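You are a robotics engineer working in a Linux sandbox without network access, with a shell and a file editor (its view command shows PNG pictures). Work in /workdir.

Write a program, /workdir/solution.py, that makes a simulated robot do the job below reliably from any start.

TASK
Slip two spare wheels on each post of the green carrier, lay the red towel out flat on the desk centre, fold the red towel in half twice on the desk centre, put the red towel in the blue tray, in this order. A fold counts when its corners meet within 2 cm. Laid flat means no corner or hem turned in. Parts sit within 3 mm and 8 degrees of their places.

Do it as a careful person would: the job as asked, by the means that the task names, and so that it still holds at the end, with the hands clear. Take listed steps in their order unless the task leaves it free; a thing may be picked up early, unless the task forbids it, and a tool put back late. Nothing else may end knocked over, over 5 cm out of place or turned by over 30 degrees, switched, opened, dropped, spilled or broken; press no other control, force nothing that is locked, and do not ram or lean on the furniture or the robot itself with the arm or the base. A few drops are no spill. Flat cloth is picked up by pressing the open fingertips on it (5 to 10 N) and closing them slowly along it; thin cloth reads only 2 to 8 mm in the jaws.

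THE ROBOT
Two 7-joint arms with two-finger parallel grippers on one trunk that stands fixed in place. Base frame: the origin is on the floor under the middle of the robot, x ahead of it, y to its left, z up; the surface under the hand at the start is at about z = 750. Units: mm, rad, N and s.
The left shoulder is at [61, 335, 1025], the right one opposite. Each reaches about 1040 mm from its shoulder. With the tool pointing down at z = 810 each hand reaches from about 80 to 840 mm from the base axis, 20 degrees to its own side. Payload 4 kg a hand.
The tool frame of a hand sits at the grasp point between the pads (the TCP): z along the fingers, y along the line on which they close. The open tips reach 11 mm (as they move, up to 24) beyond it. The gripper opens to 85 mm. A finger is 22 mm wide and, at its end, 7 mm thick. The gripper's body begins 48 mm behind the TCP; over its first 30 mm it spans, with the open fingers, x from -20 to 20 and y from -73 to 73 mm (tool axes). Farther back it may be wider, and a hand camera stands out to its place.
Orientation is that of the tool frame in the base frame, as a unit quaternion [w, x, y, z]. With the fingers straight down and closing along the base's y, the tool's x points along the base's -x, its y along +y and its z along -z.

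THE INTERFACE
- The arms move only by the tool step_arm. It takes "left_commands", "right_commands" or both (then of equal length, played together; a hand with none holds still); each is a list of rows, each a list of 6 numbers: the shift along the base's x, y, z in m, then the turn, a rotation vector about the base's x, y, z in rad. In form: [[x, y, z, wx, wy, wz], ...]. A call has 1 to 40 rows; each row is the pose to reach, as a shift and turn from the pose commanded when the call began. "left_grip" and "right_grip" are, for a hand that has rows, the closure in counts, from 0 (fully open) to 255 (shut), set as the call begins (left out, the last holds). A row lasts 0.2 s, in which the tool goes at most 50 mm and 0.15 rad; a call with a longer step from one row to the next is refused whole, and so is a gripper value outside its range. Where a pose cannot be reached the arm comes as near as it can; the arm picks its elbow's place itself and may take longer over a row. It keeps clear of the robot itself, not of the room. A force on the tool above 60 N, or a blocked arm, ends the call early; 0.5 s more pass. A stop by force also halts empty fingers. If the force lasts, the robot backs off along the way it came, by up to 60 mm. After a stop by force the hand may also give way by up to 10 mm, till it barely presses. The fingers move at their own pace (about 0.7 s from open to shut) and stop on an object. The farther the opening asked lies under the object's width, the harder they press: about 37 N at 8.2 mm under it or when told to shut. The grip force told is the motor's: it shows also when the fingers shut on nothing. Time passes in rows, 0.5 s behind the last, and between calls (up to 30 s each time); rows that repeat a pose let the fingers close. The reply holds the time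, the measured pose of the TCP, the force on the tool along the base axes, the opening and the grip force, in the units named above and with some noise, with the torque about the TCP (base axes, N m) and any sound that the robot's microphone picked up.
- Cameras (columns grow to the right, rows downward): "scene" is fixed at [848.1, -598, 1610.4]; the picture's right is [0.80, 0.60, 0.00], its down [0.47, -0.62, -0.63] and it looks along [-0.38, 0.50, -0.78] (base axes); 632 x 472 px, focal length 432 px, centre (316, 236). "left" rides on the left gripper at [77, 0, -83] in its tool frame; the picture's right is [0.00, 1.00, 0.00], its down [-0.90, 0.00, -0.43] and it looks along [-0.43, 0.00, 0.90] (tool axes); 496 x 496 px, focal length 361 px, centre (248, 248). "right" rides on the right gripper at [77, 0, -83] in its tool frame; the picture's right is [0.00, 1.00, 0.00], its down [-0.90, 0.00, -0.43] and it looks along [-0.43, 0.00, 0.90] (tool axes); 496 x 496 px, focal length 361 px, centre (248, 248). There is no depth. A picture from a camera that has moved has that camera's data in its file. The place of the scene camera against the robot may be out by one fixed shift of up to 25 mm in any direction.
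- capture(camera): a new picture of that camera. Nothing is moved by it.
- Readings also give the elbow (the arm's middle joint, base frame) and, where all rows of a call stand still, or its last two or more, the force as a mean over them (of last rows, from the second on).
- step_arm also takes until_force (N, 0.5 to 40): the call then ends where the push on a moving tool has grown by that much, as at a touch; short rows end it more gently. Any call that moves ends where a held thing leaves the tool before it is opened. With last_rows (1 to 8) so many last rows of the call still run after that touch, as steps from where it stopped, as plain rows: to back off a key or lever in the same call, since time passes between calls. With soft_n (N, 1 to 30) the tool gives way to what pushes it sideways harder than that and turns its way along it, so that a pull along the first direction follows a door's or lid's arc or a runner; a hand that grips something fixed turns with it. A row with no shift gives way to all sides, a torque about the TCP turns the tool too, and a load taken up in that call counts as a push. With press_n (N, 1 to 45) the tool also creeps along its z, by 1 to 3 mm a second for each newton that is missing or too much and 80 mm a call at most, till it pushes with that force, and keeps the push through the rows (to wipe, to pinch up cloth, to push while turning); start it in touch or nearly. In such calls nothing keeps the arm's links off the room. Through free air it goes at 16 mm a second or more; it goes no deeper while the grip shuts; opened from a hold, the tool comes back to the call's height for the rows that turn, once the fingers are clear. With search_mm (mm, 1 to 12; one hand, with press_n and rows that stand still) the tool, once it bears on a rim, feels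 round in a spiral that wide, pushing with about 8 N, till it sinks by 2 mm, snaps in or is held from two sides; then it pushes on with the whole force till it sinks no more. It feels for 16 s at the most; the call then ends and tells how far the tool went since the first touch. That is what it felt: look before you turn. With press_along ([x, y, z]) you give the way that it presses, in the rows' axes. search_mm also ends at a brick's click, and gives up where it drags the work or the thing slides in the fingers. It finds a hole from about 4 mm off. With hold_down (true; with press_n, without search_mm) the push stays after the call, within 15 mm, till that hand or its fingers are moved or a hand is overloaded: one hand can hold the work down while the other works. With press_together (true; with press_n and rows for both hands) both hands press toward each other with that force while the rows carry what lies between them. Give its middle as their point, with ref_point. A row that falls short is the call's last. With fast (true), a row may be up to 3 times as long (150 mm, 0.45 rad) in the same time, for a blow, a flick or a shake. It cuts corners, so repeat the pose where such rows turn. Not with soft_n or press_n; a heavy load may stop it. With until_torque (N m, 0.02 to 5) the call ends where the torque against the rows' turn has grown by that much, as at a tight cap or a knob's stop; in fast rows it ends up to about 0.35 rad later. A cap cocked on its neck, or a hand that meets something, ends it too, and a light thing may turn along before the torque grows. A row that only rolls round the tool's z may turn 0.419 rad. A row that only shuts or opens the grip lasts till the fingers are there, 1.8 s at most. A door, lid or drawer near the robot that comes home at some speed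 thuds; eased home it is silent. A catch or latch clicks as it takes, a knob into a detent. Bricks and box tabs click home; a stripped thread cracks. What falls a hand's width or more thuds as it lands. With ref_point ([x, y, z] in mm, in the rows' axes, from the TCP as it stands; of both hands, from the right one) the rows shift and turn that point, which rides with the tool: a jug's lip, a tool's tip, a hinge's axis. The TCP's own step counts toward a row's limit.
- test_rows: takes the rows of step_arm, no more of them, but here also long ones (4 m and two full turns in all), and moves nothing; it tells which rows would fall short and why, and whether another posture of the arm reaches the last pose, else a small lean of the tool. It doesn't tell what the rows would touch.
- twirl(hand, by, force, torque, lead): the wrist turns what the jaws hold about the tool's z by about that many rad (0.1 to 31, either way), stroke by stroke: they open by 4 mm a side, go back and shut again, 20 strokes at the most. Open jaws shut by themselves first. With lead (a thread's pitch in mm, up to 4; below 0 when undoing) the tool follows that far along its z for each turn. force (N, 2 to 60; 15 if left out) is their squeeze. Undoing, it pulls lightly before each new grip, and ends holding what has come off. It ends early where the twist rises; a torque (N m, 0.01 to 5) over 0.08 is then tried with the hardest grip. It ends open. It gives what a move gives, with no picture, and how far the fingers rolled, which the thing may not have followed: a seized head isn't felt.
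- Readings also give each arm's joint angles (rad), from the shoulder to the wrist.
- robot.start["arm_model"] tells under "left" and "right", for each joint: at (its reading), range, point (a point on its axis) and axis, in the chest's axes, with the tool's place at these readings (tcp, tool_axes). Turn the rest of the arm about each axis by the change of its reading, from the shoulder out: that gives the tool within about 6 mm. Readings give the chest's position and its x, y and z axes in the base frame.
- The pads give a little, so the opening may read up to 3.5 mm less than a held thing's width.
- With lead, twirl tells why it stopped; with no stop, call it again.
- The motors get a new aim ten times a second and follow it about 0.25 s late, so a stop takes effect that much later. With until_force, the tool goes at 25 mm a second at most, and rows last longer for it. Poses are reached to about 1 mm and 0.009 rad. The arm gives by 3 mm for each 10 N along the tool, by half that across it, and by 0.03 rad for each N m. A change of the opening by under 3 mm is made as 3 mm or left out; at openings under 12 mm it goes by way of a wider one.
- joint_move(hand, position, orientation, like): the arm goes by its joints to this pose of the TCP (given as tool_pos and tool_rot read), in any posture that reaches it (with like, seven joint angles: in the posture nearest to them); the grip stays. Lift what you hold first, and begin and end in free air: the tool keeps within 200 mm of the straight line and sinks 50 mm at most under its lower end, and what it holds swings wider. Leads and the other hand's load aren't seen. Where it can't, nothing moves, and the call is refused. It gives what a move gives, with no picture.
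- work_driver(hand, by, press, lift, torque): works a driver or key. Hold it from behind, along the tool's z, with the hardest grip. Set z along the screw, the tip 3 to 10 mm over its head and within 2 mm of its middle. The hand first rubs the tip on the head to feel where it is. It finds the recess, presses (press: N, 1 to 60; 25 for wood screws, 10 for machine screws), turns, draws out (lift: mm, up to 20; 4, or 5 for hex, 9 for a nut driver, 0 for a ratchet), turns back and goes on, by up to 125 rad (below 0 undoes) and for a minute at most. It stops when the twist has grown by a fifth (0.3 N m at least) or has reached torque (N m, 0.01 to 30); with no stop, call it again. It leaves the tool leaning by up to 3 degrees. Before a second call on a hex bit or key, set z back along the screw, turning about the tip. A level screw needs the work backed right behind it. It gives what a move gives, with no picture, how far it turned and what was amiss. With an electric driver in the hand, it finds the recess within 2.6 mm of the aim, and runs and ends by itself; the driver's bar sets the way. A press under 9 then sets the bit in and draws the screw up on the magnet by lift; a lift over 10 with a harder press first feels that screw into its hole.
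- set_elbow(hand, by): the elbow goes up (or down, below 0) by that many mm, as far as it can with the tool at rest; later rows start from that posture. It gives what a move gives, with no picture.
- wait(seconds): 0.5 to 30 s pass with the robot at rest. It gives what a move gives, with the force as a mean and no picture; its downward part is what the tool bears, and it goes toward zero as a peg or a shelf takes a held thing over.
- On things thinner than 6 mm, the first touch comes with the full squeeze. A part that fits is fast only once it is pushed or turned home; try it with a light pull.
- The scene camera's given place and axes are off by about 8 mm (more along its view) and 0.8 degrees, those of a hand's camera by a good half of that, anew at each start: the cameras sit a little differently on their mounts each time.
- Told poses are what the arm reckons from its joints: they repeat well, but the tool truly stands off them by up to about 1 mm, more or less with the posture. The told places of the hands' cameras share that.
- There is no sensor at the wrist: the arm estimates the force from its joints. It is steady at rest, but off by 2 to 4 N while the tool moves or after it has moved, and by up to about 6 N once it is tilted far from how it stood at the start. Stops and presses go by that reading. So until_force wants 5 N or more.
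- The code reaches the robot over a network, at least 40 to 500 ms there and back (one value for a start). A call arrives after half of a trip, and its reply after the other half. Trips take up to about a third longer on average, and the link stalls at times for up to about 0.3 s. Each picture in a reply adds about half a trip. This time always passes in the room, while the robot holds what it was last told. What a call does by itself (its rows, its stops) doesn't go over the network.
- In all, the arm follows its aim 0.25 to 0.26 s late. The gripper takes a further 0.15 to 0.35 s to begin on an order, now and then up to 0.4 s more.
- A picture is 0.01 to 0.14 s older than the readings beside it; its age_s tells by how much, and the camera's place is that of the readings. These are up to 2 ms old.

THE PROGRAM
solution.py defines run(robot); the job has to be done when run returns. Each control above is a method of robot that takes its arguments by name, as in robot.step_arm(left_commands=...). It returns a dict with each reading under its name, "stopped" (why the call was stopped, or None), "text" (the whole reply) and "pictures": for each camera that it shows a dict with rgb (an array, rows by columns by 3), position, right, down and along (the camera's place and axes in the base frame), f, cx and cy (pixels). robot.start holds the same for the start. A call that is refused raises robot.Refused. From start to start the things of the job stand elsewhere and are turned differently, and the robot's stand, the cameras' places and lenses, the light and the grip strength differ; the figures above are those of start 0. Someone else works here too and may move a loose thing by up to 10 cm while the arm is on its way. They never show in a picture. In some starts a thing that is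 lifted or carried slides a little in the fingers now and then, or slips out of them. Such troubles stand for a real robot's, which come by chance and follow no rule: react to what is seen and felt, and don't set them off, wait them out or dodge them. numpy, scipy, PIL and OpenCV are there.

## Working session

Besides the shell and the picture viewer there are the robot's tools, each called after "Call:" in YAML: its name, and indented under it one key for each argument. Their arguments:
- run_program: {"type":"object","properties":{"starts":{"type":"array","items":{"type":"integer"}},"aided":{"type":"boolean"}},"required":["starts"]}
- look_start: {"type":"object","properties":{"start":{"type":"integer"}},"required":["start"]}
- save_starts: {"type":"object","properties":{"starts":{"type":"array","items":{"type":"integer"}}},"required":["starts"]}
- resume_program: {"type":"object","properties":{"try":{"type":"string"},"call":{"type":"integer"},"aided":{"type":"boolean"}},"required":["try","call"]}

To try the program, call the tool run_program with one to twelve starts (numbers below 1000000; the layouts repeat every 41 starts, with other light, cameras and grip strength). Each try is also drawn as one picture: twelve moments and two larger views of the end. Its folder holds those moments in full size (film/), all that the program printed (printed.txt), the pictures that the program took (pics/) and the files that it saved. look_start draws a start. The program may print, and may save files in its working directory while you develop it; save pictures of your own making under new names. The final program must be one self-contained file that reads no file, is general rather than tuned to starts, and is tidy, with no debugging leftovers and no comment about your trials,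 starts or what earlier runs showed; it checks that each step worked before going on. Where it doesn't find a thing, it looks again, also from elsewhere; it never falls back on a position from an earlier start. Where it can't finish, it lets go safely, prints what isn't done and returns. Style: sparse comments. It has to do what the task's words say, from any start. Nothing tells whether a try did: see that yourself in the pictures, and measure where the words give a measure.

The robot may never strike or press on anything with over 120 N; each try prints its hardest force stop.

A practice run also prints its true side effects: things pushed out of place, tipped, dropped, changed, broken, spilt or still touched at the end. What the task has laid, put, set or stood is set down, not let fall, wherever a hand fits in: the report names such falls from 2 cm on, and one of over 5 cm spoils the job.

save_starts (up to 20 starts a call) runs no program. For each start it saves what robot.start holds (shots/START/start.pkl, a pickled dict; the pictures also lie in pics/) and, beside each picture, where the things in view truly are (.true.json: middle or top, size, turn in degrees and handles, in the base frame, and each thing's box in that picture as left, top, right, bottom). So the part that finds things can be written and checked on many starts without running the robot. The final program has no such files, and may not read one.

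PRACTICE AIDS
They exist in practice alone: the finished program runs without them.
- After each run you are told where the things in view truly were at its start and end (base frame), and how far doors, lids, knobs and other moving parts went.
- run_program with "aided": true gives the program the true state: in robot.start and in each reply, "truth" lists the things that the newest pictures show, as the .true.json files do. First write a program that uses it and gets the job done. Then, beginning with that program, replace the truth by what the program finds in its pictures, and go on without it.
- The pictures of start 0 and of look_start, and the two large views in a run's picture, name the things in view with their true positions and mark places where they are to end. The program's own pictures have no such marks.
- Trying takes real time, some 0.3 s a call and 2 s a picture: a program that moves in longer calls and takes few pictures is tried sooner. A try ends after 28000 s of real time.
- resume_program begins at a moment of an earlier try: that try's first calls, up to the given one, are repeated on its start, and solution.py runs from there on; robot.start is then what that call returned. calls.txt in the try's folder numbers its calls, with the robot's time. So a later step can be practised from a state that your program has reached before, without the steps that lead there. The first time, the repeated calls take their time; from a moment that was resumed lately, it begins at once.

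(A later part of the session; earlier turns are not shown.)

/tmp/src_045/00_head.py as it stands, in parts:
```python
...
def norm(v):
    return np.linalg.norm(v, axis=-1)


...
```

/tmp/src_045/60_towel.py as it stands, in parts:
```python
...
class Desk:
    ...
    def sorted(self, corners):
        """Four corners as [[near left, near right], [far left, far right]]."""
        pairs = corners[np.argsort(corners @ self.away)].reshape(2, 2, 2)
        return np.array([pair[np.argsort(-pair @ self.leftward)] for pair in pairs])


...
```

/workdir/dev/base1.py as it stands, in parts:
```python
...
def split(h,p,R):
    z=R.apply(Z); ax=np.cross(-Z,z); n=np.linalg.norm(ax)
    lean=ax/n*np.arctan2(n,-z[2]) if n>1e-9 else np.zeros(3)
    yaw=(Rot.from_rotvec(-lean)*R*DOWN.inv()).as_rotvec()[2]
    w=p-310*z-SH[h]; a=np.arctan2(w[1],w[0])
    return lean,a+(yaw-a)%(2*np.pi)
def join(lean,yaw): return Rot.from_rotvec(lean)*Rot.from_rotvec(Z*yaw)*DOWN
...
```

```bash
cd /workdir; python dev/sum.py 049 5 26 46 30 31 32 33 34 35 36 37 38 2>&1 | cut -c1-230
cat > dev/st.py <<'EOF'
import sys,json,glob,numpy as np
for f in sorted(glob.glob(f'/workdir/runs/{sys.argv[1]}_start*/log.txt')):
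    print('==',f.split('/')[-2])
    for l in open(f):
        if l.startswith('sample'):
            d=json.loads(l[7:]); V={k:v for k,v in d['V'].items() if v!=dict(a=32, b=58, side=0, rear=0, roll=0, turn=0, iron=5, w=76).get(k)}
            s=''
            for k,v in d['st'].items():
                C=np.array(v[:4]); s+=f' {k[:3]} {np.linalg.norm(C[:,None,:2]-C[:,:2],axis=2).max():.0f}'
                if k=='pinched': s+=f'(jaw {v[4][0]:.0f})'
            print(' ',V,d['cross'],s)
            for k in ('start','laid'):
                if k in d['st']:
                    C=np.array(d['st'][k][:4]); print('        ',k,np.round(C[:,:2]-C[1,:2]).astype(int).tolist(), C[:,2].round().tolist())
EOF
python dev/st.py 049
```

```text
== 5 
  rounds 5
   f1 L [-372, 46] R [-392, 53] jaws 5 4 seen-true [[-54, -84], [-296, 258]] dims [405, 401, 138, 133]
   seco MAX 11 jaws 7 seen-true [-43, -8] flaps [[50, -38], [50, -44], [44, -47], [47, -40]] z [9, 3, 24, 21] dims [196, 197, 155, 139]
  SHORT 461.2 ['right hand out of reach, approached as far as the arm can: row 4 (row 4: joint 7 at its end (1 is at the shoulder); short by 7.0 mm an
  SHORT 462.0 ['right hand out of reach, approached as far as the arm can: row 1 (row 1: joint 7 at its end (1 is at the shoulder); short by 8.0 mm an 
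== 26  
  rounds 24 unfinished
== 46  
  rounds 24 unfinished
== 30 
  rounds 2
   f1 L [-5, 12] R [6, 12] jaws 4 4 seen-true [[-5, 1], [4, 3]] dims [187, 186, 280, 288]
   seco MAX 16 jaws 6 11 seen-true [-1, 0] flaps [[-1, 41], [-4, 38], [-2, 54], [-5, 52]] z [3, 26, 13, 8] dims [198, 195, 133, 148] 
== 31 
  rounds 2
   f1 L [-9, 11] R [5, 12] jaws 4 4 seen-true [[-4, 0], [2, 3]] dims [189, 185, 281, 284]
   seco MAX 15 jaws 6 8 seen-true [-2, -1] flaps [[12, 42], [6, 45], [12, 52], [3, 54]] z [3, 27, 13, 9] dims [198, 200, 137, 142] 
== 32 
  rounds 4
   f1 L [-3, 9] R [6, 15] jaws 4 4 seen-true [[-5, -2], [2, 3]] dims [196, 201, 281, 287]
   seco MAX 16 jaws 6 8 seen-true [-1, -2] flaps [[9, 45], [7, 41], [12, 56], [6, 56]] z [3, 30, 12, 6] dims [189, 186, 135, 147] 
== 33 
  rounds 2
   f1 L [-5, 9] R [2, 9] jaws 4 4 seen-true [[3, -3], [0, 3]] dims [185, 185, 278, 277]
   seco MAX 34 jaws 12 8 seen-true [-1, -2] flaps [[7, 39], [8, 14], [16, 37], [3, 48]] z [3, 25, 20, 10] dims [198, 198, 135, 148]
  SHORT 332.3 ['right hand out of reach, approached as far as the arm can: row 17 (row 17: joint 1 at its end (1 is at the shoulder); short by 15.0 mm
  rounds 6
   f1 L [-2, 10] R [-5, 11] jaws 4 4 seen-true [[5, -5], [2, 4]] dims [195, 196, 279, 283]
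   seco MAX 19 jaws 9 8 seen-true [0, -1] flaps [[7, 42], [17, 35], [21, 51], [8, 52]] z [3, 28, 10, 9] dims [204, 198, 126, 145] 
== 34 
  rounds 2
   f1 L [-5, 12] R [2, 14] jaws 4 5 seen-true [[1, -2], [5, 3]] dims [185, 184, 280, 283]
   seco MAX 16 jaws 6 8 seen-true [0, -2] flaps [[7, 42], [9, 41], [13, 53], [3, 56]] z [3, 24, 18, 10] dims [195, 201, 135, 145]
  SHORT 405.1 ['right hand out of reach, approached as far as the arm can: row 7 (row 7: the arm would meet the other arm; short by 39.0 mm and 0.07 r 
  rounds 24 unfinished
== 35  
  rounds 24 unfinished
== 36 
  rounds 5
   f1 L [-5, 14] R [-1, 13] jaws 4 4 seen-true [[1, -1], [0, 1]] dims [194, 200, 282, 288]
   seco MAX 16 jaws 7 11 seen-true [1, -1] flaps [[1, 38], [6, 40], [8, 46], [-4, 52]] z [3, 24, 13, 9] dims [204, 196, 130, 144]
  SHORT 400.8 ['right hand out of reach, approached as far as the arm can: row 9 (row 9: the arm would meet the other arm; short by 31.0 mm and 0.05 r
  rounds 10
   f1 L [-22, 12] R [-17, 15] jaws 4 4 seen-true [[0, -1], [4, 4]] dims [201, 199, 287, 285]
   seco MAX 45 jaws 6 9 seen-true [1, -2] flaps [[4, 52], [16, 36], [-1, 44], [-19, 65]] z [3, 10, 13, 8] dims [195, 218, 130, 145] 
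== 37 
  rounds 2
   f1 L [-7, 14] R [6, 14] jaws 4 4 seen-true [[-2, 3], [2, 2]] dims [188, 186, 282, 286]
   seco MAX 15 jaws 10 14 seen-true [-3, -1] flaps [[12, 36], [3, 42], [11, 49], [6, 50]] z [3, 28, 20, 10] dims [196, 201, 134, 140]
  SHORT 358.1 ['right hand out of reach, approached as far as the arm can: row 10 (row 10: the arm would meet the other arm; short by 30.0 mm and 0.05
  rounds 5
   f1 L [0, 13] R [10, 18] jaws 4 4 seen-true [[3, -4], [4, 4]] dims [195, 197, 281, 285]
   seco MAX 16 jaws 7 9 seen-true [-2, -2] flaps [[9, 39], [10, 36], [19, 46], [11, 52]] z [3, 28, 18, 8] dims [197, 192, 130, 145] 
== 38 
  rounds 1
   f1 L [-4, 9] R [2, 12] jaws 4 4 seen-true [[-2, -2], [2, 1]] dims [195, 200, 279, 280]
   seco MAX 21 jaws 7 9 seen-true [-1, -4] flaps [[9, 47], [9, 35], [11, 54], [5, 56]] z [3, 28, 13, 7] dims [176, 202, 135, 146]
  rounds 3
   f1 L [-3, 11] R [4, 12] jaws 5 4 seen-true [[0, -3], [6, 4]] dims [194, 199, 281, 287]
   seco MAX 13 jaws 7 13 seen-true [-1, -1] flaps [[5, 42], [6, 40], [11, 52], [3, 53]] z [3, 25, 14, 8] dims [187, 186, 135, 145]
  rounds 3
   f1 L [-12, 9] R [7, 14] jaws 5 4 seen-true [[-2, -2], [6, 3]] dims [187, 184, 279, 287]
  SHORT 577.4 ['left hand out of reach, approached as far as the arm can: row 24 (row 24: the arm would meet the other arm; short by 9.0 mm and 0.01 r
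  SHORT 578.1 ['left hand out of reach, approached as far as the arm can: row 1 (row 1: the arm would meet the other arm; short by 14.0 mm and 0.01 ra
   verdict: not reached {'left': ([-19.97,  38.6 ,  88.32]), 'right': ([ 0.13, -0.19, 64.02])}
   second_fold False jaws 5 4 
== 049_start26
== 049_start30
  {} False  sta 16 pin 21(jaw 19) dow 21 pre 13 iro 13 lai 9
         start [[2, -12], [0, 0], [3, 2], [-1, -14]] [3.0, 8.0, 13.0, 26.0]
         laid [[3, -8], [0, 0], [6, 0], [-2, -6]] [8.0, 13.0, 19.0, 47.0]
  {'side': 25, 'rear': 18} False  sta 9 pin 19(jaw 20) dow 28 pre 16 iro 17 lai 17
         start [[4, -8], [0, 0], [6, 0], [-1, -6]] [8.0, 13.0, 19.0, 47.0]
         laid [[6, -16], [0, 0], [5, 1], [0, -13]] [7.0, 12.0, 18.0, 24.0]
  {'iron': 10} False  sta 17 pin 22(jaw 22) dow 23 pre 30 iro 24 lai 21
         start [[8, -16], [0, 0], [5, 1], [2, -13]] [7.0, 12.0, 18.0, 24.0]
         laid [[10, -18], [0, 0], [7, -1], [10, -18]] [7.0, 12.0, 17.0, 27.0]
  {'a': 58, 'b': 32, 'turn': 90} False  sta 21 pin 26(jaw 20) dow 24 pre 23 iro 24 lai 27
         start [[11, -18], [0, 0], [7, 0], [10, -18]] [7.0, 12.0, 17.0, 27.0]
         laid [[2, -20], [0, 0], [9, -3], [14, -23]] [7.0, 12.0, 19.0, 21.0]
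  {'a': 45, 'b': 45, 'turn': -45} False  sta 27 pin 27(jaw 14) dow 28 pre 28 iro 29 lai 29
         start [[2, -20], [0, 0], [9, -3], [13, -24]] [7.0, 12.0, 19.0, 21.0]
         laid [[9, -5], [0, 0], [8, -6], [15, -24]] [7.0, 14.0, 20.0, 22.0]
  {'roll': 25} False  sta 29 pin 35(jaw 14) dow 49 pre 49 iro 51 lai 50
         start [[9, -4], [0, 0], [9, -5], [17, -23]] [7.0, 14.0, 20.0, 22.0]
         laid [[-13, -20], [0, 0], [31, -8], [37, -29]] [7.0, 7.0, 7.0, 15.0]
== 049_start31
  {'iron': 10} False  sta 15 pin 10(jaw 21) dow 14 pre 11 iro 15 lai 13
         start [[9, -12], [0, 0], [9, -2], [3, -9]] [3.0, 9.0, 13.0, 27.0]
         laid [[6, -2], [0, 0], [11, -7], [-1, -5]] [7.0, 15.0, 18.0, 25.0]
  {'side': 25, 'rear': 18} False  sta 13 pin 15(jaw 18) dow 15 pre 18 iro 19 lai 19
         start [[6, -2], [0, 0], [11, -7], [-1, -5]] [7.0, 15.0, 18.0, 25.0]
         laid [[7, 0], [0, 0], [16, -11], [3, -10]] [7.0, 15.0, 16.0, 26.0]
  {'a': 45, 'b': 45, 'turn': -45} False  sta 19 pin 21(jaw 16) dow 27 pre 28 iro 26 lai 31
         start [[7, 0], [0, 0], [16, -11], [3, -10]] [7.0, 15.0, 16.0, 26.0]
         laid [[23, 4], [0, 0], [19, -7], [30, -8]] [7.0, 13.0, 13.0, 15.0]
  {'side': 25} False  sta 31 pin 38(jaw 20) dow 39 pre 38 iro 45 lai 44
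         start [[23, 5], [0, 0], [19, -6], [30, -8]] [7.0, 13.0, 13.0, 15.0]
         laid [[26, 11], [0, 0], [25, 0], [44, 4]] [7.0, 12.0, 12.0, 39.0]
  {} False  sta 44 pin 45(jaw 22) dow 45 pre 44 iro 48 lai 52
         start [[24, 14], [0, 0], [25, 3], [43, 11]] [7.0, 12.0, 12.0, 39.0]
         laid [[22, 16], [0, 0], [21, 12], [50, 16]] [7.0, 12.0, 12.0, 13.0]
== 049_start32
  {'a': 45, 'b': 45, 'turn': -45} False  sta 16 pin 27(jaw 13) dow 27 pre 35 iro 23 lai 23
         start [[4, -11], [0, 0], [6, 0], [2, -15]] [3.0, 6.0, 12.0, 30.0]
         laid [[18, 14], [0, 0], [16, 0], [16, 1]] [8.0, 12.0, 12.0, 18.0]
  {'roll': 25} False  sta 23 pin 18(jaw 20) dow 18 pre 25 iro 42 lai 42
         start [[16, 16], [0, 0], [16, 2], [16, 3]] [8.0, 12.0, 12.0, 18.0]
         laid [[-2, -37], [0, 0], [10, 3], [12, -11]] [7.0, 7.0, 15.0, 28.0]
  {} False  sta 42 pin 41(jaw 22) dow 36 pre 47 iro 66 lai 67
         start [[-10, -36], [0, 0], [11, 1], [10, -13]] [7.0, 7.0, 15.0, 28.0]
         laid [[-12, -59], [0, 0], [9, 4], [11, -11]] [6.0, 7.0, 13.0, 20.0]
== 049_start33
  {'a': 45, 'b': 45, 'turn': -45} False  sta 34
         start [[4, -9], [0, 0], [14, -10], [7, -34]] [3.0, 10.0, 20.0, 25.0]
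  {'a': 58, 'b': 32, 'turn': 90} False  sta 58 pin 37(jaw 17) dow 38 pre 38 iro 62 lai 61
         start [[48, 33], [0, 0], [44, 25], [50, 6]] [3.0, 8.0, 9.0, 32.0]
         laid [[41, 45], [0, 0], [53, 29], [54, 10]] [7.0, 11.0, 12.0, 23.0]
  {'iron': 10} False  sta 19 pin 14(jaw 17) dow 15 pre 13 iro 15 lai 22
         start [[0, -10], [0, 0], [13, 0], [11, -16]] [3.0, 9.0, 10.0, 28.0]
         laid [[2, -2], [0, 0], [15, 1], [13, -18]] [8.0, 13.0, 14.0, 26.0]
== 049_start34
  {'roll': 25} False  sta 16 pin 11(jaw 18) dow 13 pre 10 iro 15 lai 14
         start [[4, -14], [0, 0], [10, -3], [6, -15]] [3.0, 10.0, 18.0, 24.0]
         laid [[5, -2], [0, 0], [12, -1], [8, -11]] [7.0, 13.0, 19.0, 32.0]
  {'side': 25, 'rear': 18} False  sta 14 pin 14(jaw 22) dow 26 pre 16 iro 16 lai 14
         start [[5, -3], [0, 0], [12, -2], [7, -12]] [7.0, 13.0, 19.0, 32.0]
         laid [[4, -6], [0, 0], [10, 2], [5, -12]] [7.0, 14.0, 20.0, 28.0]
  {'a': 20, 'b': 48} False  sta 14 pin 17(jaw 15) dow 16 pre 17 iro 33 lai 29
         start [[4, -5], [0, 0], [10, 3], [7, -11]] [7.0, 14.0, 20.0, 28.0]
         laid [[0, -24], [0, 0], [14, 2], [22, -16]] [7.0, 7.0, 10.0, 29.0]
  {'iron': 10} False  sta 29 pin 36(jaw 14) dow 36 pre 44 iro 49 lai 50
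         start [[-2, -24], [0, 0], [14, 1], [21, -17]] [7.0, 7.0, 10.0, 29.0]
         laid [[-20, -32], [0, 0], [12, 6], [11, -1]] [7.0, 7.0, 10.0, 15.0]
== 049_start35
== 049_start36
  {'a': 45, 'b': 45, 'turn': -45} False  sta 16 pin 14(jaw 14) dow 34 pre 35 iro 36 lai 45
         start [[4, -14], [0, 0], [11, -7], [9, -13]] [3.0, 9.0, 13.0, 24.0]
         laid [[5, 24], [0, 0], [1, -14], [36, 14]] [8.0, 11.0, 13.0, 7.0]
  {'side': 25, 'rear': 18} False  sta 45 pin 63(jaw 19) dow 76 pre 60 iro 66 lai 75
         start [[5, 24], [0, 0], [2, -14], [36, 15]] [8.0, 11.0, 13.0, 7.0]
         laid [[-8, 32], [0, 0], [21, -2], [67, 29]] [7.0, 12.0, 12.0, 7.0]
== 049_start37
  {'side': 25, 'rear': 18} False  sta 15 pin 13(jaw 21) dow 17 pre 11 iro 14 lai 14
         start [[6, -14], [0, 0], [5, -1], [-3, -8]] [3.0, 10.0, 20.0, 28.0]
         laid [[6, -9], [0, 0], [6, -2], [-5, 0]] [7.0, 15.0, 20.0, 28.0]
  {'a': 20, 'b': 48} False  sta 14 pin 15(jaw 18) dow 14 pre 9 iro 11 lai 11
         start [[7, -8], [0, 0], [6, -2], [-5, 0]] [7.0, 15.0, 20.0, 28.0]
         laid [[3, -6], [0, 0], [6, 0], [-5, 0]] [7.0, 14.0, 19.0, 27.0]
  {'a': 45, 'b': 45, 'turn': -45} False  sta 11 pin 54(jaw 14) dow 132 pre 137 iro 165 lai 169
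         start [[3, -6], [0, 0], [6, 0], [-5, 0]] [7.0, 14.0, 19.0, 27.0]
         laid [[-38, -164], [0, 0], [5, -7], [-3, -6]] [7.0, 11.0, 15.0, 25.0]
  {'a': 58, 'b': 32, 'turn': 90} False  sta 16 pin 16(jaw 19) dow 21 pre 29 iro 39 lai 42
         start [[0, -13], [0, 0], [9, -5], [1, -16]] [3.0, 8.0, 18.0, 28.0]
         laid [[-26, -17], [0, 0], [14, -4], [10, -17]] [7.0, 7.0, 12.0, 20.0]
== 049_start38
  {'a': 45, 'b': 45, 'turn': -45} False  sta 13 pin 7(jaw 13) dow 122 pre 127 iro 139 lai 142
         start [[2, -11], [0, 0], [8, -1], [3, -13]] [3.0, 8.0, 14.0, 25.0]
         laid [[23, -124], [0, 0], [22, 18], [25, 10]] [20.0, 7.0, 7.0, 17.0]
== 049_start46
== 049_start5
  {'a': 45, 'b': 45, 'turn': -45} True  sta 11 pin 22(jaw 12) dow 26 pre 39 iro 38 lai 35
         start [[6, 0], [0, 0], [2, -3], [9, -6]] [3.0, 9.0, 21.0, 24.0]
         laid [[22, 21], [0, 0], [0, -7], [28, 3]] [9.0, 12.0, 19.0, 12.0]
  {'side': 25} True  sta 35 pin 34(jaw 17) dow 37 pre 40 iro 39 lai 39
         start [[21, 21], [0, 0], [0, -7], [28, 4]] [9.0, 12.0, 19.0, 12.0]
         laid [[38, 7], [0, 0], [18, 0], [38, 1]] [7.0, 13.0, 14.0, 15.0]
  {'side': 25, 'rear': 18} True  sta 39 pin 48(jaw 23) dow 47 pre 47 iro 51 lai 51
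         start [[37, 11], [0, 0], [18, 2], [37, 5]] [7.0, 13.0, 14.0, 15.0]
         laid [[41, 19], [0, 0], [25, 6], [48, 17]] [7.0, 12.0, 12.0, 12.0]
```

```bash
cd /workdir; cat > dev/st2.py <<'EOF'
import sys,json,glob,numpy as np
for f in sorted(glob.glob(f'/workdir/runs/{sys.argv[1]}_start*/log.txt')):
    for l in open(f):
        if l.startswith('sample'):
            d=json.loads(l[7:]); V={k:v for k,v in d['V'].items() if v!=dict(a=32, b=58, side=0, rear=0, roll=0, turn=0, iron=5, w=76).get(k)}
            C=np.array(d['st']['start'][:4])
            if np.linalg.norm(C[:,None,:2]-C[:,:2],axis=2).max()>20 or 'turn' in V: continue
            print(f.split('/')[-2][-2:],V,'jaw',d['st']['pinched'][4][0])
            for k in ('pinched','down','pressed','ironed'):
                C=np.array(d['st'][k]); print('    ',k[:4],' | '.join('%3.0f %3.0f %3.0f'%tuple(c) for c in C[:4]), ' tipz',C[4,1])
EOF
python dev/st2.py 049
```

```text
30 {} jaw 19.2
     pinc  31   1  14 |  26  15  11 |  30  23  18 |  20  20  32  tipz 34.0
     down  32   2  36 |  27  16  33 |  31  22  40 |  22  20  54  tipz 55.7
     pres  32  12  15 |  26  20  12 |  30  24  17 |  21  20  27  tipz 28.7
     iron  45  20  10 |  44  27  13 |  49  28  23 |  41  18  55  tipz 4.7
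30 {'side': 25, 'rear': 18} jaw 19.6
     pinc  27  12   7 |  23  28   7 |  29  30  11 |  24  24  26  tipz 38.5
     down  25   3  17 |  21  22  17 |  28  31  27 |  24  24  43  tipz 55.2
     pres  30  23   7 |  24  36   7 |  29  39  12 |  23  27  20  tipz 21.2
     iron  30  51   7 |  24  66   9 |  29  67  15 |  23  54  22  tipz 7.4
30 {'iron': 10} jaw 21.7
     pinc  30  -4  15 |  26   9  12 |  33  18  19 |  27  15  33  tipz 38.4
     down  30  -4  32 |  25   8  29 |  32  19  37 |  27  16  51  tipz 55.5
     pres  34  -7   6 |  27  20   6 |  32  23  10 |  27  17  15  tipz 17.2
     iron  39  24   7 |  29  42   7 |  33  48  11 |  30  37  22  tipz 3.1
31 {'iron': 10} jaw 20.8
     pinc  35  17   3 |  29  21  10 |  35  15  18 |  27  21  28  tipz 31.6
     down  35   9  18 |  28  15  27 |  38  14  41 |  26  20  50  tipz 55.6
     pres  35  29   7 |  29  27  12 |  37  20  17 |  26  23  23  tipz 22.4
     iron  34  56   7 |  28  57  12 |  39  48  20 |  25  52  23  tipz 9.2
31 {'side': 25, 'rear': 18} jaw 17.9
     pinc  27  22   7 |  22  25  13 |  34  16  24 |  22  22  31  tipz 38.4
     down  28  17  19 |  22  24  27 |  35  16  42 |  23  22  49  tipz 56.1
     pres  29  29   7 |  23  32  12 |  34  18  12 |  22  23  22  tipz 23.0
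     iron  26  63   7 |  19  64  14 |  35  52  17 |  21  54  25  tipz 13.1
33 {'iron': 10} jaw 16.8
     pinc  25  12  11 |  24  17  16 |  38  18  21 |  26  16  37  tipz 33.0
     down  22  13  32 |  22  17  37 |  36  18  40 |  26  16  57  tipz 55.2
     pres  24  16   6 |  23  19  10 |  36  19  10 |  26  16  25  tipz 22.3
     iron  25  40   6 |  23  45   8 |  38  47  12 |  32  35  27  tipz 5.7
34 {'roll': 25} jaw 17.7
     pinc  31  16   8 |  24  18  13 |  33  25  22 |  23  20  34  tipz 34.5
     down  28  25  34 |  22  25  41 |  32  27  50 |  23  18  63  tipz 56.5
     pres  30  22   8 |  24  22  13 |  31  26  19 |  23  20  27  tipz 29.3
     iron  33  44   7 |  28  45  14 |  41  45  23 |  36  33  37  tipz 14.0
34 {'side': 25, 'rear': 18} jaw 22.1
     pinc  21  21   7 |  17  25  10 |  30  30  14 |  28  19  28  tipz 36.1
     down  19   4  12 |  18  16  20 |  30  27  29 |  28  19  49  tipz 56.0
     pres  24  26   6 |  17  33   8 |  29  37  16 |  29  22  20  tipz 20.9
     iron  22  59   6 |  20  64  12 |  29  67  22 |  27  51  24  tipz 9.6
34 {'a': 20, 'b': 48} jaw 15.1
     pinc  15   2  12 |  11  12  15 |  24  15  24 |  28  10  62  tipz 36.4
     down  16   4  32 |  12  12  35 |  24  15  45 |  27  10  83  tipz 55.6
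     pres  17  11   7 |  12  19  10 |  24  16  14 |  27  10  49  tipz 21.6
     iron  16   4   7 |  16  28   9 |  31  28  18 |  38   4  45  tipz 8.4
37 {'side': 25, 'rear': 18} jaw 20.7
     pinc  32   8   4 |  28  17  10 |  34  19  20 |  26  19  26  tipz 34.1
     down  34   4  25 |  29  14  30 |  33  19  42 |  25  19  48  tipz 56.0
     pres  32  12   7 |  30  22   9 |  35  19  14 |  26  21  21  tipz 24.4
     iron  35  41   7 |  28  51  11 |  34  50  17 |  24  51  23  tipz 12.8
37 {'a': 20, 'b': 48} jaw 18.3
     pinc  12   6  15 |  10  12  18 |  16  18  27 |   7  19  28  tipz 37.6
     down  11   7  33 |  10  13  35 |  16  18  44 |   6  19  45  tipz 55.6
     pres  10  13   6 |   9  18   7 |  17  18  14 |   8  20  16  tipz 24.8
     iron  17  38   7 |  14  42  10 |  20  44  15 |   9  44  20  tipz 14.2
```

```bash
cd /workdir; python dev/sum.py 045 $(ls runs | grep ^045 | sed 's/.*start//') 2>&1 | grep -E "==|seco|stow" | sed -e 's/seen-true.*flaps/flaps/' -e 's/dims.*//' | cut -c1-150
```

```text
== 19 
   seco MAX 18 jaws 8 6 flaps [[14, 34], [0, 38], [12, 41], [3, 48]] z [3, 28, 21, 13] 
   stow MAX 29 jaws 18 [[0, 0], [-16, 22], [0, 20], [-18, 23]] z [7, 35, 28, 7] 
   seco MAX 16 jaws 7 7 flaps [[7, 45], [8, 40], [12, 55], [5, 56]] z [3, 23, 19, 9] 
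   stow MAX 16 jaws 16 [[0, 0], [1, -11], [4, 5], [-1, 3]] z [7, 26, 23, 13] 
== 20 
   seco MAX 15 jaws 9 7 flaps [[8, 40], [7, 38], [10, 53], [4, 52]] z [3, 28, 14, 9] 
   stow MAX 8 jaws 17 [[0, 0], [-1, -1], [4, 4], [-4, 4]] z [7, 27, 17, 12] 
   seco MAX 15 jaws 11 8 flaps [[11, 45], [11, 36], [16, 50], [9, 50]] z [3, 21, 16, 8] 
   stow MAX 16 jaws 18 [[0, 0], [2, -4], [6, 12], [-1, 7]] z [7, 27, 19, 12] 
== 21 
   seco MAX 15 jaws 9 7 flaps [[5, 40], [5, 40], [5, 55], [-1, 51]] z [3, 30, 17, 10] 
   stow MAX 19 jaws 19 [[0, 0], [-6, 4], [-3, 19], [-11, 16]] z [7, 25, 18, 13] 
== 22 
   seco MAX 16 jaws 10 8 flaps [[10, 35], [3, 36], [9, 46], [1, 48]] z [3, 26, 16, 9] 
   stow MAX 24 jaws 16 [[0, 0], [-12, 4], [-5, 15], [-17, 17]] z [7, 28, 19, 14] 
   seco MAX 17 jaws 11 8 flaps [[10, 38], [11, 31], [15, 43], [7, 48]] z [3, 23, 14, 10] 
   stow MAX 21 jaws 17 [[0, 0], [3, -13], [6, 4], [-6, 6]] z [7, 28, 18, 14] 
   stow MAX 21 jaws 17 [[0, 0], [3, -13], [6, 4], [-6, 6]] z [7, 28, 18, 14] 
== 23 
   seco MAX 32 jaws 9 8 flaps [[9, 38], [7, 16], [17, 41], [8, 48]] z [3, 30, 21, 11] 
   stow MAX 71 jaws 18 [[0, 0], [14, 53], [13, 69], [4, 71]] z [7, 23, 9, 7] 
== 24 
   seco MAX 17 jaws 9 6 flaps [[-3, 41], [-5, 40], [2, 55], [-1, 52]] z [3, 29, 15, 9] 
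   stow MAX 12 jaws 16 [[0, 0], [3, 4], [10, 7], [4, 5]] z [7, 27, 20, 14] 
   seco MAX 16 jaws 9 8 flaps [[6, 42], [8, 37], [12, 52], [5, 50]] z [3, 24, 12, 8] 
   stow MAX 11 jaws 20 [[0, 0], [8, -5], [11, -1], [5, -2]] z [7, 26, 17, 12] 
== 25 
   seco MAX 19 jaws 6 8 flaps [[8, 38], [8, 29], [15, 43], [5, 48]] z [4, 27, 12, 11] 
   stow MAX 23 jaws 16 [[0, 0], [15, -17], [21, -2], [7, 4]] z [7, 26, 17, 15] 
   stow MAX 23 jaws 16 [[0, 0], [15, -17], [21, -2], [7, 4]] z [7, 26, 17, 15] 
   seco MAX 16 jaws 6 8 flaps [[17, 31], [9, 38], [16, 46], [11, 46]] z [3, 26, 15, 9] 
   stow MAX 22 jaws 16 [[0, 0], [-11, 4], [-6, 14], [-15, 16]] z [7, 27, 19, 14] 
== 27 
   seco MAX 13 jaws 6 8 flaps [[12, 36], [11, 34], [14, 46], [10, 47]] z [3, 28, 16, 10] 
   stow MAX 19 jaws 18 [[0, 0], [1, -12], [1, 3], [-5, 6]] z [7, 26, 20, 15] 
   seco MAX 16 jaws 7 10 flaps [[4, 44], [7, 38], [9, 53], [4, 54]] z [3, 23, 14, 8] 
   stow MAX 15 jaws 18 [[0, 0], [3, -8], [6, 7], [0, 5]] z [7, 23, 19, 13] 
== 28 
   seco MAX 12 jaws 10 6 flaps [[4, 38], [5, 38], [12, 44], [3, 50]] z [3, 30, 14, 8] 
   seco MAX 18 jaws 8 7 flaps [[12, 46], [5, 40], [11, 57], [8, 56]] z [3, 23, 15, 9] 
   stow MAX 20 jaws 18 [[0, 0], [-4, -11], [1, 8], [-3, 5]] z [7, 24, 21, 14] 
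== 29 
   second_fold False jaws 8 5
   seco MAX 19 jaws 9 7 flaps [[5, 41], [2, 34], [7, 52], [0, 52]] z [3, 28, 19, 10] 
   stow MAX 17 jaws 17 [[0, 0], [-1, -9], [2, 7], [-6, 7]] z [7, 27, 21, 16] 
```

```bash
cd /workdir; for r in 048_start26 049_start5; do echo == $r; grep -vE "^joints|^room" runs/$r/log.txt | awk '/^matched/{f=1} f' | head -32 | cut -c1-260 | sed 's/\.0\b//g'; done; grep -h "^tray" runs/049_start5/log.txt runs/048_start26/log.txt | head -4; head -5 dev/s1.py dev/x[1-4].py | cut -c1-200
```

```text
== 048_start26
matched [-2.71  1.67  0.  ] [-3.42 -4.11 -0.46  0.    0.    0.  ]
pinch {'right': (([ 740.43, -610.23]), ([ 742.1 , -612.1 ,  755.16]), 4.3), 'left': (([ 470.73, -366.94]), ([ 471.94, -369.75,  762.08]), 3.6)}
pinched {'right': 4, 'left': 3.6}
fold1 guess [ 593.85 -799.75  298.2  -534.42]
  look right 372.2 [([[656, -731, 842], [587, -801, 762], [299, -533, 753], [374, -471, 823]], 0.57, 843)]
  look left 372.2 [([[656, -731, 842], [587, -801, 762], [299, -533, 753], [375, -471, 823]], 0.57, 843)]
fold1 seen [ 581.84 -799.9   303.31 -530.39]
  SHORT 374.1 ['left hand out of reach, approached as far as the arm can: row 2 (row 2: the arm would meet the other arm; short by 9 mm and 0 rad)']
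  SHORT 379 ['left hand out of reach, approached as far as the arm can: row 3 (row 3: the arm would meet the other arm; short by 15 mm and 0 rad)']
  SHORT 380.5 ["left hand out of reach, approached as far as the arm can: row 2 (row 2: the arm would meet the robot's body; short by 29 mm and 0.03 rad)"]
  look right 380.5 [([[588, -790, 761], [588, -802, 757], [299, -533, 753], [321, -526, 772]], 0.54, 772)]
  look right 409 [([[588, -790, 761], [588, -802, 757], [299, -533, 753], [321, -526, 772]], 0.54, 772)]
first_fold True [ 389.85 -429.58  299.57 -533.79  686.34 -705.38  587.47 -797.22] [404.94 390.23] [137.87 134.94]
shape 10 [134.94 137.87 390.23 404.94] 5.36 56256
  look right 410.7 [([[588, -790, 761], [588, -802, 757], [299, -533, 753], [321, -526, 772]], 0.54, 772)]
pinch {'right': (([ 346.62, -509.52]), ([ 345.59, -515.24,  761.88]), 9.5)}
pinched {'right': 7.9}
fold2 guess [ 582.27 -791.98]
  look right 432.5 [([[573, -781, 761], [573, -792, 757], [462, -683, 858], [500, -687, 892]], 0.29, 892)]
fold2 seen [ 572.27 -787.39] {'left': ([ 434.32,  481.46, 1056.45]), 'right': ([ 507.27, -666.53,  866.87])}
fold2 guess [ 572.27 -787.39]
  look right 434.6 [([[573, -781, 761], [573, -793, 757], [511, -735, 790], [546, -738, 827]], 0.27, 827)]
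fold2 seen [ 573.27 -787.39] {'left': ([ 434.32,  481.56, 1056.35]), 'right': ([ 555.  , -718.86,  802.63])}
fold2 guess [ 573.27 -787.39]
  look right 435.8 [([[579, -785, 761], [579, -797, 757], [525, -746, 774], [558, -746, 811]], 0.29, 811)]
fold2 seen [ 578.26 -791.8 ] {'left': ([ 434.22,  481.56, 1056.35]), 'right': ([ 567.35, -729.08,  785.41])}
  look right 444 [([[579, -786, 759], [579, -797, 753], [563, -793, 769], [587, -786, 760]], 0.29, 794)]
second_fold True [ 539.24 -566.87  428.92 -668.18  671.87 -696.28  569.01 -794.79] [185.3  188.83] [149.78 142.42]
shape 18 [142.42 149.78 185.3  188.83] 5.38 28227
  look right 445.6 [([[579, -786, 759], [579, -797, 753], [563, -793, 769], [587, -786, 760]], 0.29, 794)]
  look right 448.8 [([[579, -786, 759], [579, -797, 753], [563, -793, 769], [587, -786, 760]], 0.29, 794)]
tray (([ 715.08, -279.63]), ([-0.61,  0.79])) desk -44.96 [ 516.94 -562.09  750.  ]
== 049_start5
matched [-0.6 -4.3  0. ] [ 3.51 -2.46  0.59  0.    0.    0.  ]
pinch {'right': (([ 734.27, -563.07]), ([ 736.42, -564.  ,  756.  ]), 4.8), 'left': (([ 463.85, -316.33]), ([ 465.28, -318.63,  760.6 ]), 4.3)}
pinched {'right': 4.8, 'left': 4}
fold1 guess [ 611.25 -715.78  318.27 -445.15]
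  look right 364.8 [([[392, -381, 829], [319, -461, 757], [617, -720, 760], [666, -636, 845]], 0.57, 845)]
  look left 364.8 [([[393, -381, 829], [319, -461, 757], [617, -720, 760], [666, -636, 845]], 0.57, 845)]
fold1 seen [ 612.25 -720.45  320.8  -461.67]
  look right 377.2 [([[331, -481, 763], [314, -470, 757], [611, -732, 756], [615, -726, 769]], 0.53, 772)]
first_fold True [ 410.04 -370.79  316.11 -471.2   711.19 -641.56  617.16 -735.62] [404.98 400.69] [137.5 133. ]
shape 10 [133.   137.5  400.69 404.98] 6.77 56233
pinch {'right': (([ 363.93, -447.89]), ([ 363.03, -452.75,  761.6 ]), 7.2)}
pinched {'right': 6.8}
fold2 guess [ 611.41 -730.06]
  look right 398.3 [([[506, -637, 887], [484, -609, 873], [600, -724, 754], [604, -718, 768]], 0.3, 890)]
fold2 seen [ 607.42 -722.48] {'left': ([ 434.16,  481.09, 1056.88]), 'right': ([ 531.34, -604.51,  869.2 ])}
fold2 guess [ 607.42 -722.48]
  look right 400.6 [([[562, -685, 819], [542, -662, 796], [601, -726, 754], [605, -720, 768]], 0.27, 824)]
fold2 seen [ 606.14 -723.83] {'left': ([ 434.16,  480.99, 1055.78]), 'right': ([ 588.72, -652.45,  803.34])}
fold2 guess [ 606.14 -723.83]
  look right 401.9 [([[572, -697, 802], [553, -678, 777], [602, -731, 754], [607, -724, 768]], 0.26, 807)]
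fold2 seen [ 564.15 -732.25] {'left': ([ 434.16,  480.99, 1055.78]), 'right': ([ 599.02, -664.7 ,  786.16])}
  look right 410.1 [([[604, -726, 771], [597, -729, 774], [603, -731, 753], [608, -727, 759]], 0.26, 802)]
second_fold True [ 564.71 -496.88  451.32 -603.26  700.69 -637.67  599.64 -733.4 ] [195.73 197.33] [155.48 139.2 ]
shape 18 [139.2  155.48 195.73 197.33] 8.12 27964
  stop 420.2 stopped in row 6 (right hand): the force on the tool changed by as much as was asked; the commanded pose now l
pinch {'right': (([ 603.06, -669.82]), ([ 605.45, -671.96,  762.2 ]), 12.8)}
pinched {'right': 12.4}
  SHORT 461.2 ['right hand out of reach, approached as far as the arm can: row 4 (row 4: joint 7 at its end (1 is at the shoulder); short by 7 mm and 0.10 rad)']
  SHORT 462 ['right hand out of reach, approached as far as the arm can: row 1 (row 1: joint 7 at its end (1 is at the shoulder); short by 8 mm and 0.12 rad)']
  look right 478 [([[724, -290, 769], [711, -317, 762], [728, -325, 759], [729, -295, 762]], 0.26, 802)]
sample {"V": {"a": 45, "b": 45, "side": 0, "rear": 0, "roll": 0, "turn": -45, "iron": 5, "w": 76}, "cross": true, "st": {"start": [[30.4, 219.7, 3], [24, 220.2, 9], [26.2, 216.8, 21], [33.3, 214.1, 24], [84.8, 367, 0]], "pinched": [[15.5, 35.6, 3
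  stop 490.7 stopped in row 6 (right hand): the force on the tool changed by as much as was asked; the commanded pose now l
tray (([ 709.59, -215.62]), ([-0.7 ,  0.71])) desk -45.06 [ 502.88 -507.38  750.  ]
tray (([ 715.08, -279.63]), ([-0.61,  0.79])) desk -44.96 [ 516.94 -562.09  750.  ]
==> dev/s1.py <==
import sys,json,glob
S=[]
for f in sorted(glob.glob(f'/workdir/runs/{sys.argv[1]}_start*/log.txt')):
    for l in open(f):
        if l.startswith('sample'):

==> dev/x1.py <==
def run(robot):
    rig, self = resumed(robot)
    towel = self.see()
    C = T(rig, 'flat', 'right')
    near, far = self.desk.sorted(towel.corners())

==> dev/x2.py <==
def run(robot):
    rig, self = resumed(robot)
    self.middle = np.array([598., -91])
    towel = Towel(rig.look('right'), self.middle)
    C = T(rig, 'half', 'right')

==> dev/x3.py <==
def run(robot):
    rig, self = resumed(robot)
    self.middle = np.array([605., -155])
    for n, back in enumerate((60, 95, 40)):
        towel = self.see()

==> dev/x4.py <==
P = dict(a=26, b=30, phi=45, w=66, thick=12, h=30, lean=0, drag=20, wide=60, press=0)
P.update(PARAMS)


def O(rig, tag, cam='scene'):
```

```bash
cd /workdir; ls runs/049_start5/pics | tail -32 | grep png | tr '\n' ' '; grep -n "look" runs/049_start5/log.txt | wc -l; ls runs/049_start5/pics/*.png | wc -l; cat dev/pk.py | head -20; grep -n "" runs/049_start5/calls.txt | awk -F: '$0~/capture/' | tail -42 | head -16
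```

```text
251_right.png 255_right.png 262_right.png 268_right.png 269_scene.png 284_right.png 288_right.png 292_right.png 298_right.png 303_right.png 304_scene.png 317_right.png 322_right.png 326_right.png 332_right.png 336_right.png 32
50
"pk.py RUN KIND starts: plan pictures taken right before log lines of KIND"
import sys,glob,cv2,numpy as np,os,re
run,kind=sys.argv[1:3]; sc=float(os.environ.get('SC',.6)); W=int(os.environ.get('W',7)); C=int(os.environ.get('C',190)); rows=[]
for s in sys.argv[3:]:
    d=f'/workdir/runs/{run}_start{s}'; F=sorted(glob.glob(d+'/plan_*.jpg')); T=np.array([int(f[-9:-4])/10 for f in F]); t=0
    for l in open(d+'/log.txt'):
        if l.startswith('  look'): t=float(l.split()[2])
        if re.match(kind,l):
            im=cv2.imread(F[abs(T-t).argmin()])[270-C:270+C,270-C:270+C]; im=cv2.resize(im,None,fx=sc,fy=sc,interpolation=cv2.INTER_AREA)
            cv2.putText(im,f'{s}: {t}',(4,16),0,.55,(255,0,0),1); rows.append(im)
while len(rows)%W: rows.append(rows[0]*0)
cv2.imwrite('/workdir/v/a.png',np.vstack([np.hstack(rows[i:i+W]) for i in range(0,len(rows),W)]))
14:14 26.9 s capture
16:16 30.4 s capture
18:18 34.4 s capture
20:20 37.6 s capture
22:22 39.2 s capture
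25:25 48.7 s capture
27:27 51.8 s capture
43:43 90.7 s capture
54:54 114.4 s capture
69:69 146.5 s capture
86:86 184.2 s capture
99:99 211.4 s capture
116:116 249.9 s capture
127:127 273.1 s capture
144:144 312.9 s capture
157:157 341.7 s capture
```

```bash
cd /workdir; awk '/capture/ && $2>370 && $2<412' runs/049_start5/calls.txt; ls runs/049_start5/pics/*.png | xargs -n1 basename | tr '\n' ' '; echo; awk '/capture/ && $2>400 && $2<446' runs/048_start26/calls.txt;  ls runs/048_start26/pics/*.png | xargs -n1 basename | tr '\n' ' '
```

```text
175 377.3 s capture
187 398.3 s capture
189 400.7 s capture
191 402.0 s capture
195 410.2 s capture
196 410.5 s capture
000_left.png 000_right.png 000_scene.png 006_right.png 008_right.png 011_right.png 013_right.png 015_right.png 017_right.png 020_right.png 023_right.png 025_right.png 027_right.png 032_right.png 034_right.png 056_right.png 070_right.png 089_right.png 110_right.png 125_right.png 145_right.png 157_right.png 177_right.png 191_right.png 193_left.png 204_right.png 205_left.png 211_right.png 224_right.png 226_right.png 228_right.png 232_right.png 233_scene.png 246_right.png 251_right.png 255_right.png 262_right.png 268_right.png 269_scene.png 284_right.png 288_right.png 292_right.png 298_right.png 303_right.png 304_scene.png 317_right.png 322_right.png 326_right.png 332_right.png 336_right.png 
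182 409.0 s capture
184 410.7 s capture
196 432.5 s capture
198 434.6 s capture
200 435.9 s capture
204 444.0 s capture
206 445.6 s capture
192_right.png 194_right.png 196_right.png 199_left.png 210_right.png 211_left.png 216_right.png 220_right.png 222_right.png 235_right.png 237_right.png 239_right.png 243_right.png 245_right.png 247_right.png 275_right.png 277_right.png 
```

```bash
cd /workdir; python - <<'EOF'
import cv2,numpy as np
f=['049_start5/pics/211_right','049_start5/pics/232_right','048_start26/pics/220_right','048_start26/pics/243_right']
ims=[]
for n in f:
    im=cv2.imread(f'runs/{n}.png'); r=(im[...,2].astype(int)-im[...,1]>50); ys,xs=np.nonzero(r); c=(np.median(xs),np.median(ys))
    ims.append(cv2.resize(cv2.getRectSubPix(im,(220,330),c),None,fx=1.5,fy=1.5,interpolation=cv2.INTER_CUBIC))
cv2.imwrite('v/a.png',np.hstack(ims))
EOF
```

```text
(no output)
```

View /workdir/v/a.png

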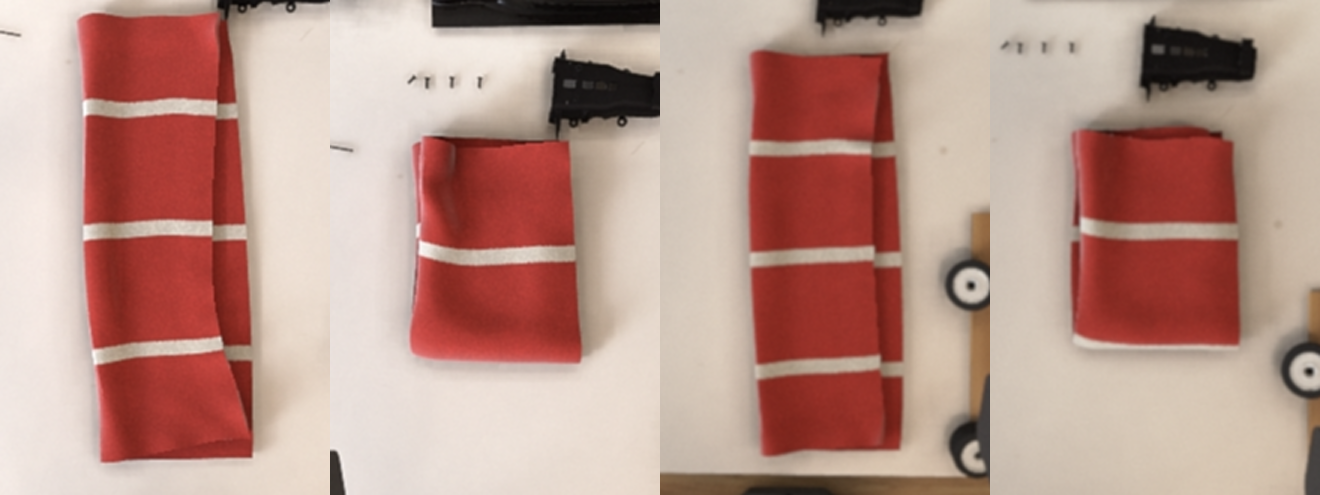

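```bash
cd /workdir; python - <<'EOF'
import glob,re,collections,numpy as np
rows=[]
for f in glob.glob('runs/04[1-9]_start*/log.txt'):
    L=open(f).read().split('\n'); seen=collections.Counter()
    for i,l in enumerate(L):
        if l.startswith('taut'):
            v=[float(x) for x in re.findall(r'-?\d+\.?\d*',l)]
            nxt=next((m for m in L[i+1:] if m.startswith(('choose','matched'))),'?')
            key=(round(v[0]/8),nxt[0]); seen[key]+=1
            if seen[key]<=3: rows.append((v[0],v[1],v[5],nxt[0]))
for lo,hi in((0,170),(170,200),(200,220),(220,235),(235,250),(250,262),(262,280),(280,320)):
    r=[x for x in rows if lo<=x[0]<hi]
    print(lo,hi,len(r),'flat next',sum(x[3]=='m' for x in r),' thick>=6:',sum(max(x[1:3])>=6 for x in r),'of which flat',sum(max(x[1:3])>=6 and x[3]=='m' for x in r), 'both thick',sum(min(x[1:3])>=6 for x in r))
# single-hand rounds: what followed
c=collections.Counter()
for f in glob.glob('runs/04[5-9]_start*/log.txt'):
    s=''
    for l in open(f):
        if l.startswith('choose'): s+='2' if "'left'" in l and "'right'" in l else ('l' if "'left'" in l else 'r')
        if l.startswith('laid'): s+=''
        if l.startswith('matched'): s+='F '
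    print(f.split('/')[1],s[:70],end=' | ')
EOF
```

```text
0 170 11 flat next 1  thick>=6: 4 of which flat 0 both thick 1
170 200 24 flat next 0  thick>=6: 13 of which flat 0 both thick 1
200 220 41 flat next 4  thick>=6: 9 of which flat 0 both thick 1
220 235 30 flat next 10  thick>=6: 3 of which flat 0 both thick 0
235 250 61 flat next 46  thick>=6: 4 of which flat 1 both thick 0
250 262 8 flat next 1  thick>=6: 1 of which flat 0 both thick 0
262 280 2 flat next 0  thick>=6: 0 of which flat 0 both thick 0
280 320 27 flat next 1  thick>=6: 10 of which flat 0 both thick 1
049_start32 2222F  | 049_start37 22F l2222F  | 049_start30 22F  | 045_start25 2222F l2F  | 047_start26 22r222F rrr2222F  | 045_start22 22F 22F  | 049_start5 2r222F  | 045_start23 22222F 22F  | 049_start46 2rrrrrrrrrrrrrrrrrrrrrrr | 045_start20 22F 222F  | 045_start19 22F 222F  | 049_start36 22222F l22l222222F  | 049_start34 22F l2lll222ll22222222222222 | 049_start31 22F  | 048_start26 F  | 049_start33 22F l22222F  | 045_start29 22F 22F  | 045_start21 22F 222222222222222222222222 | 045_start27 22F l2222F  | 047_start5 222rrr222 | 049_start38 2F 222F l22F  | 049_start26 2rrrrrr2rrrrrrrrrrr2rrrr | 049_start35 222222222222222222222222 | 045_start24 22F 22222r222F  | 045_start28 222F 222F  | 
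```

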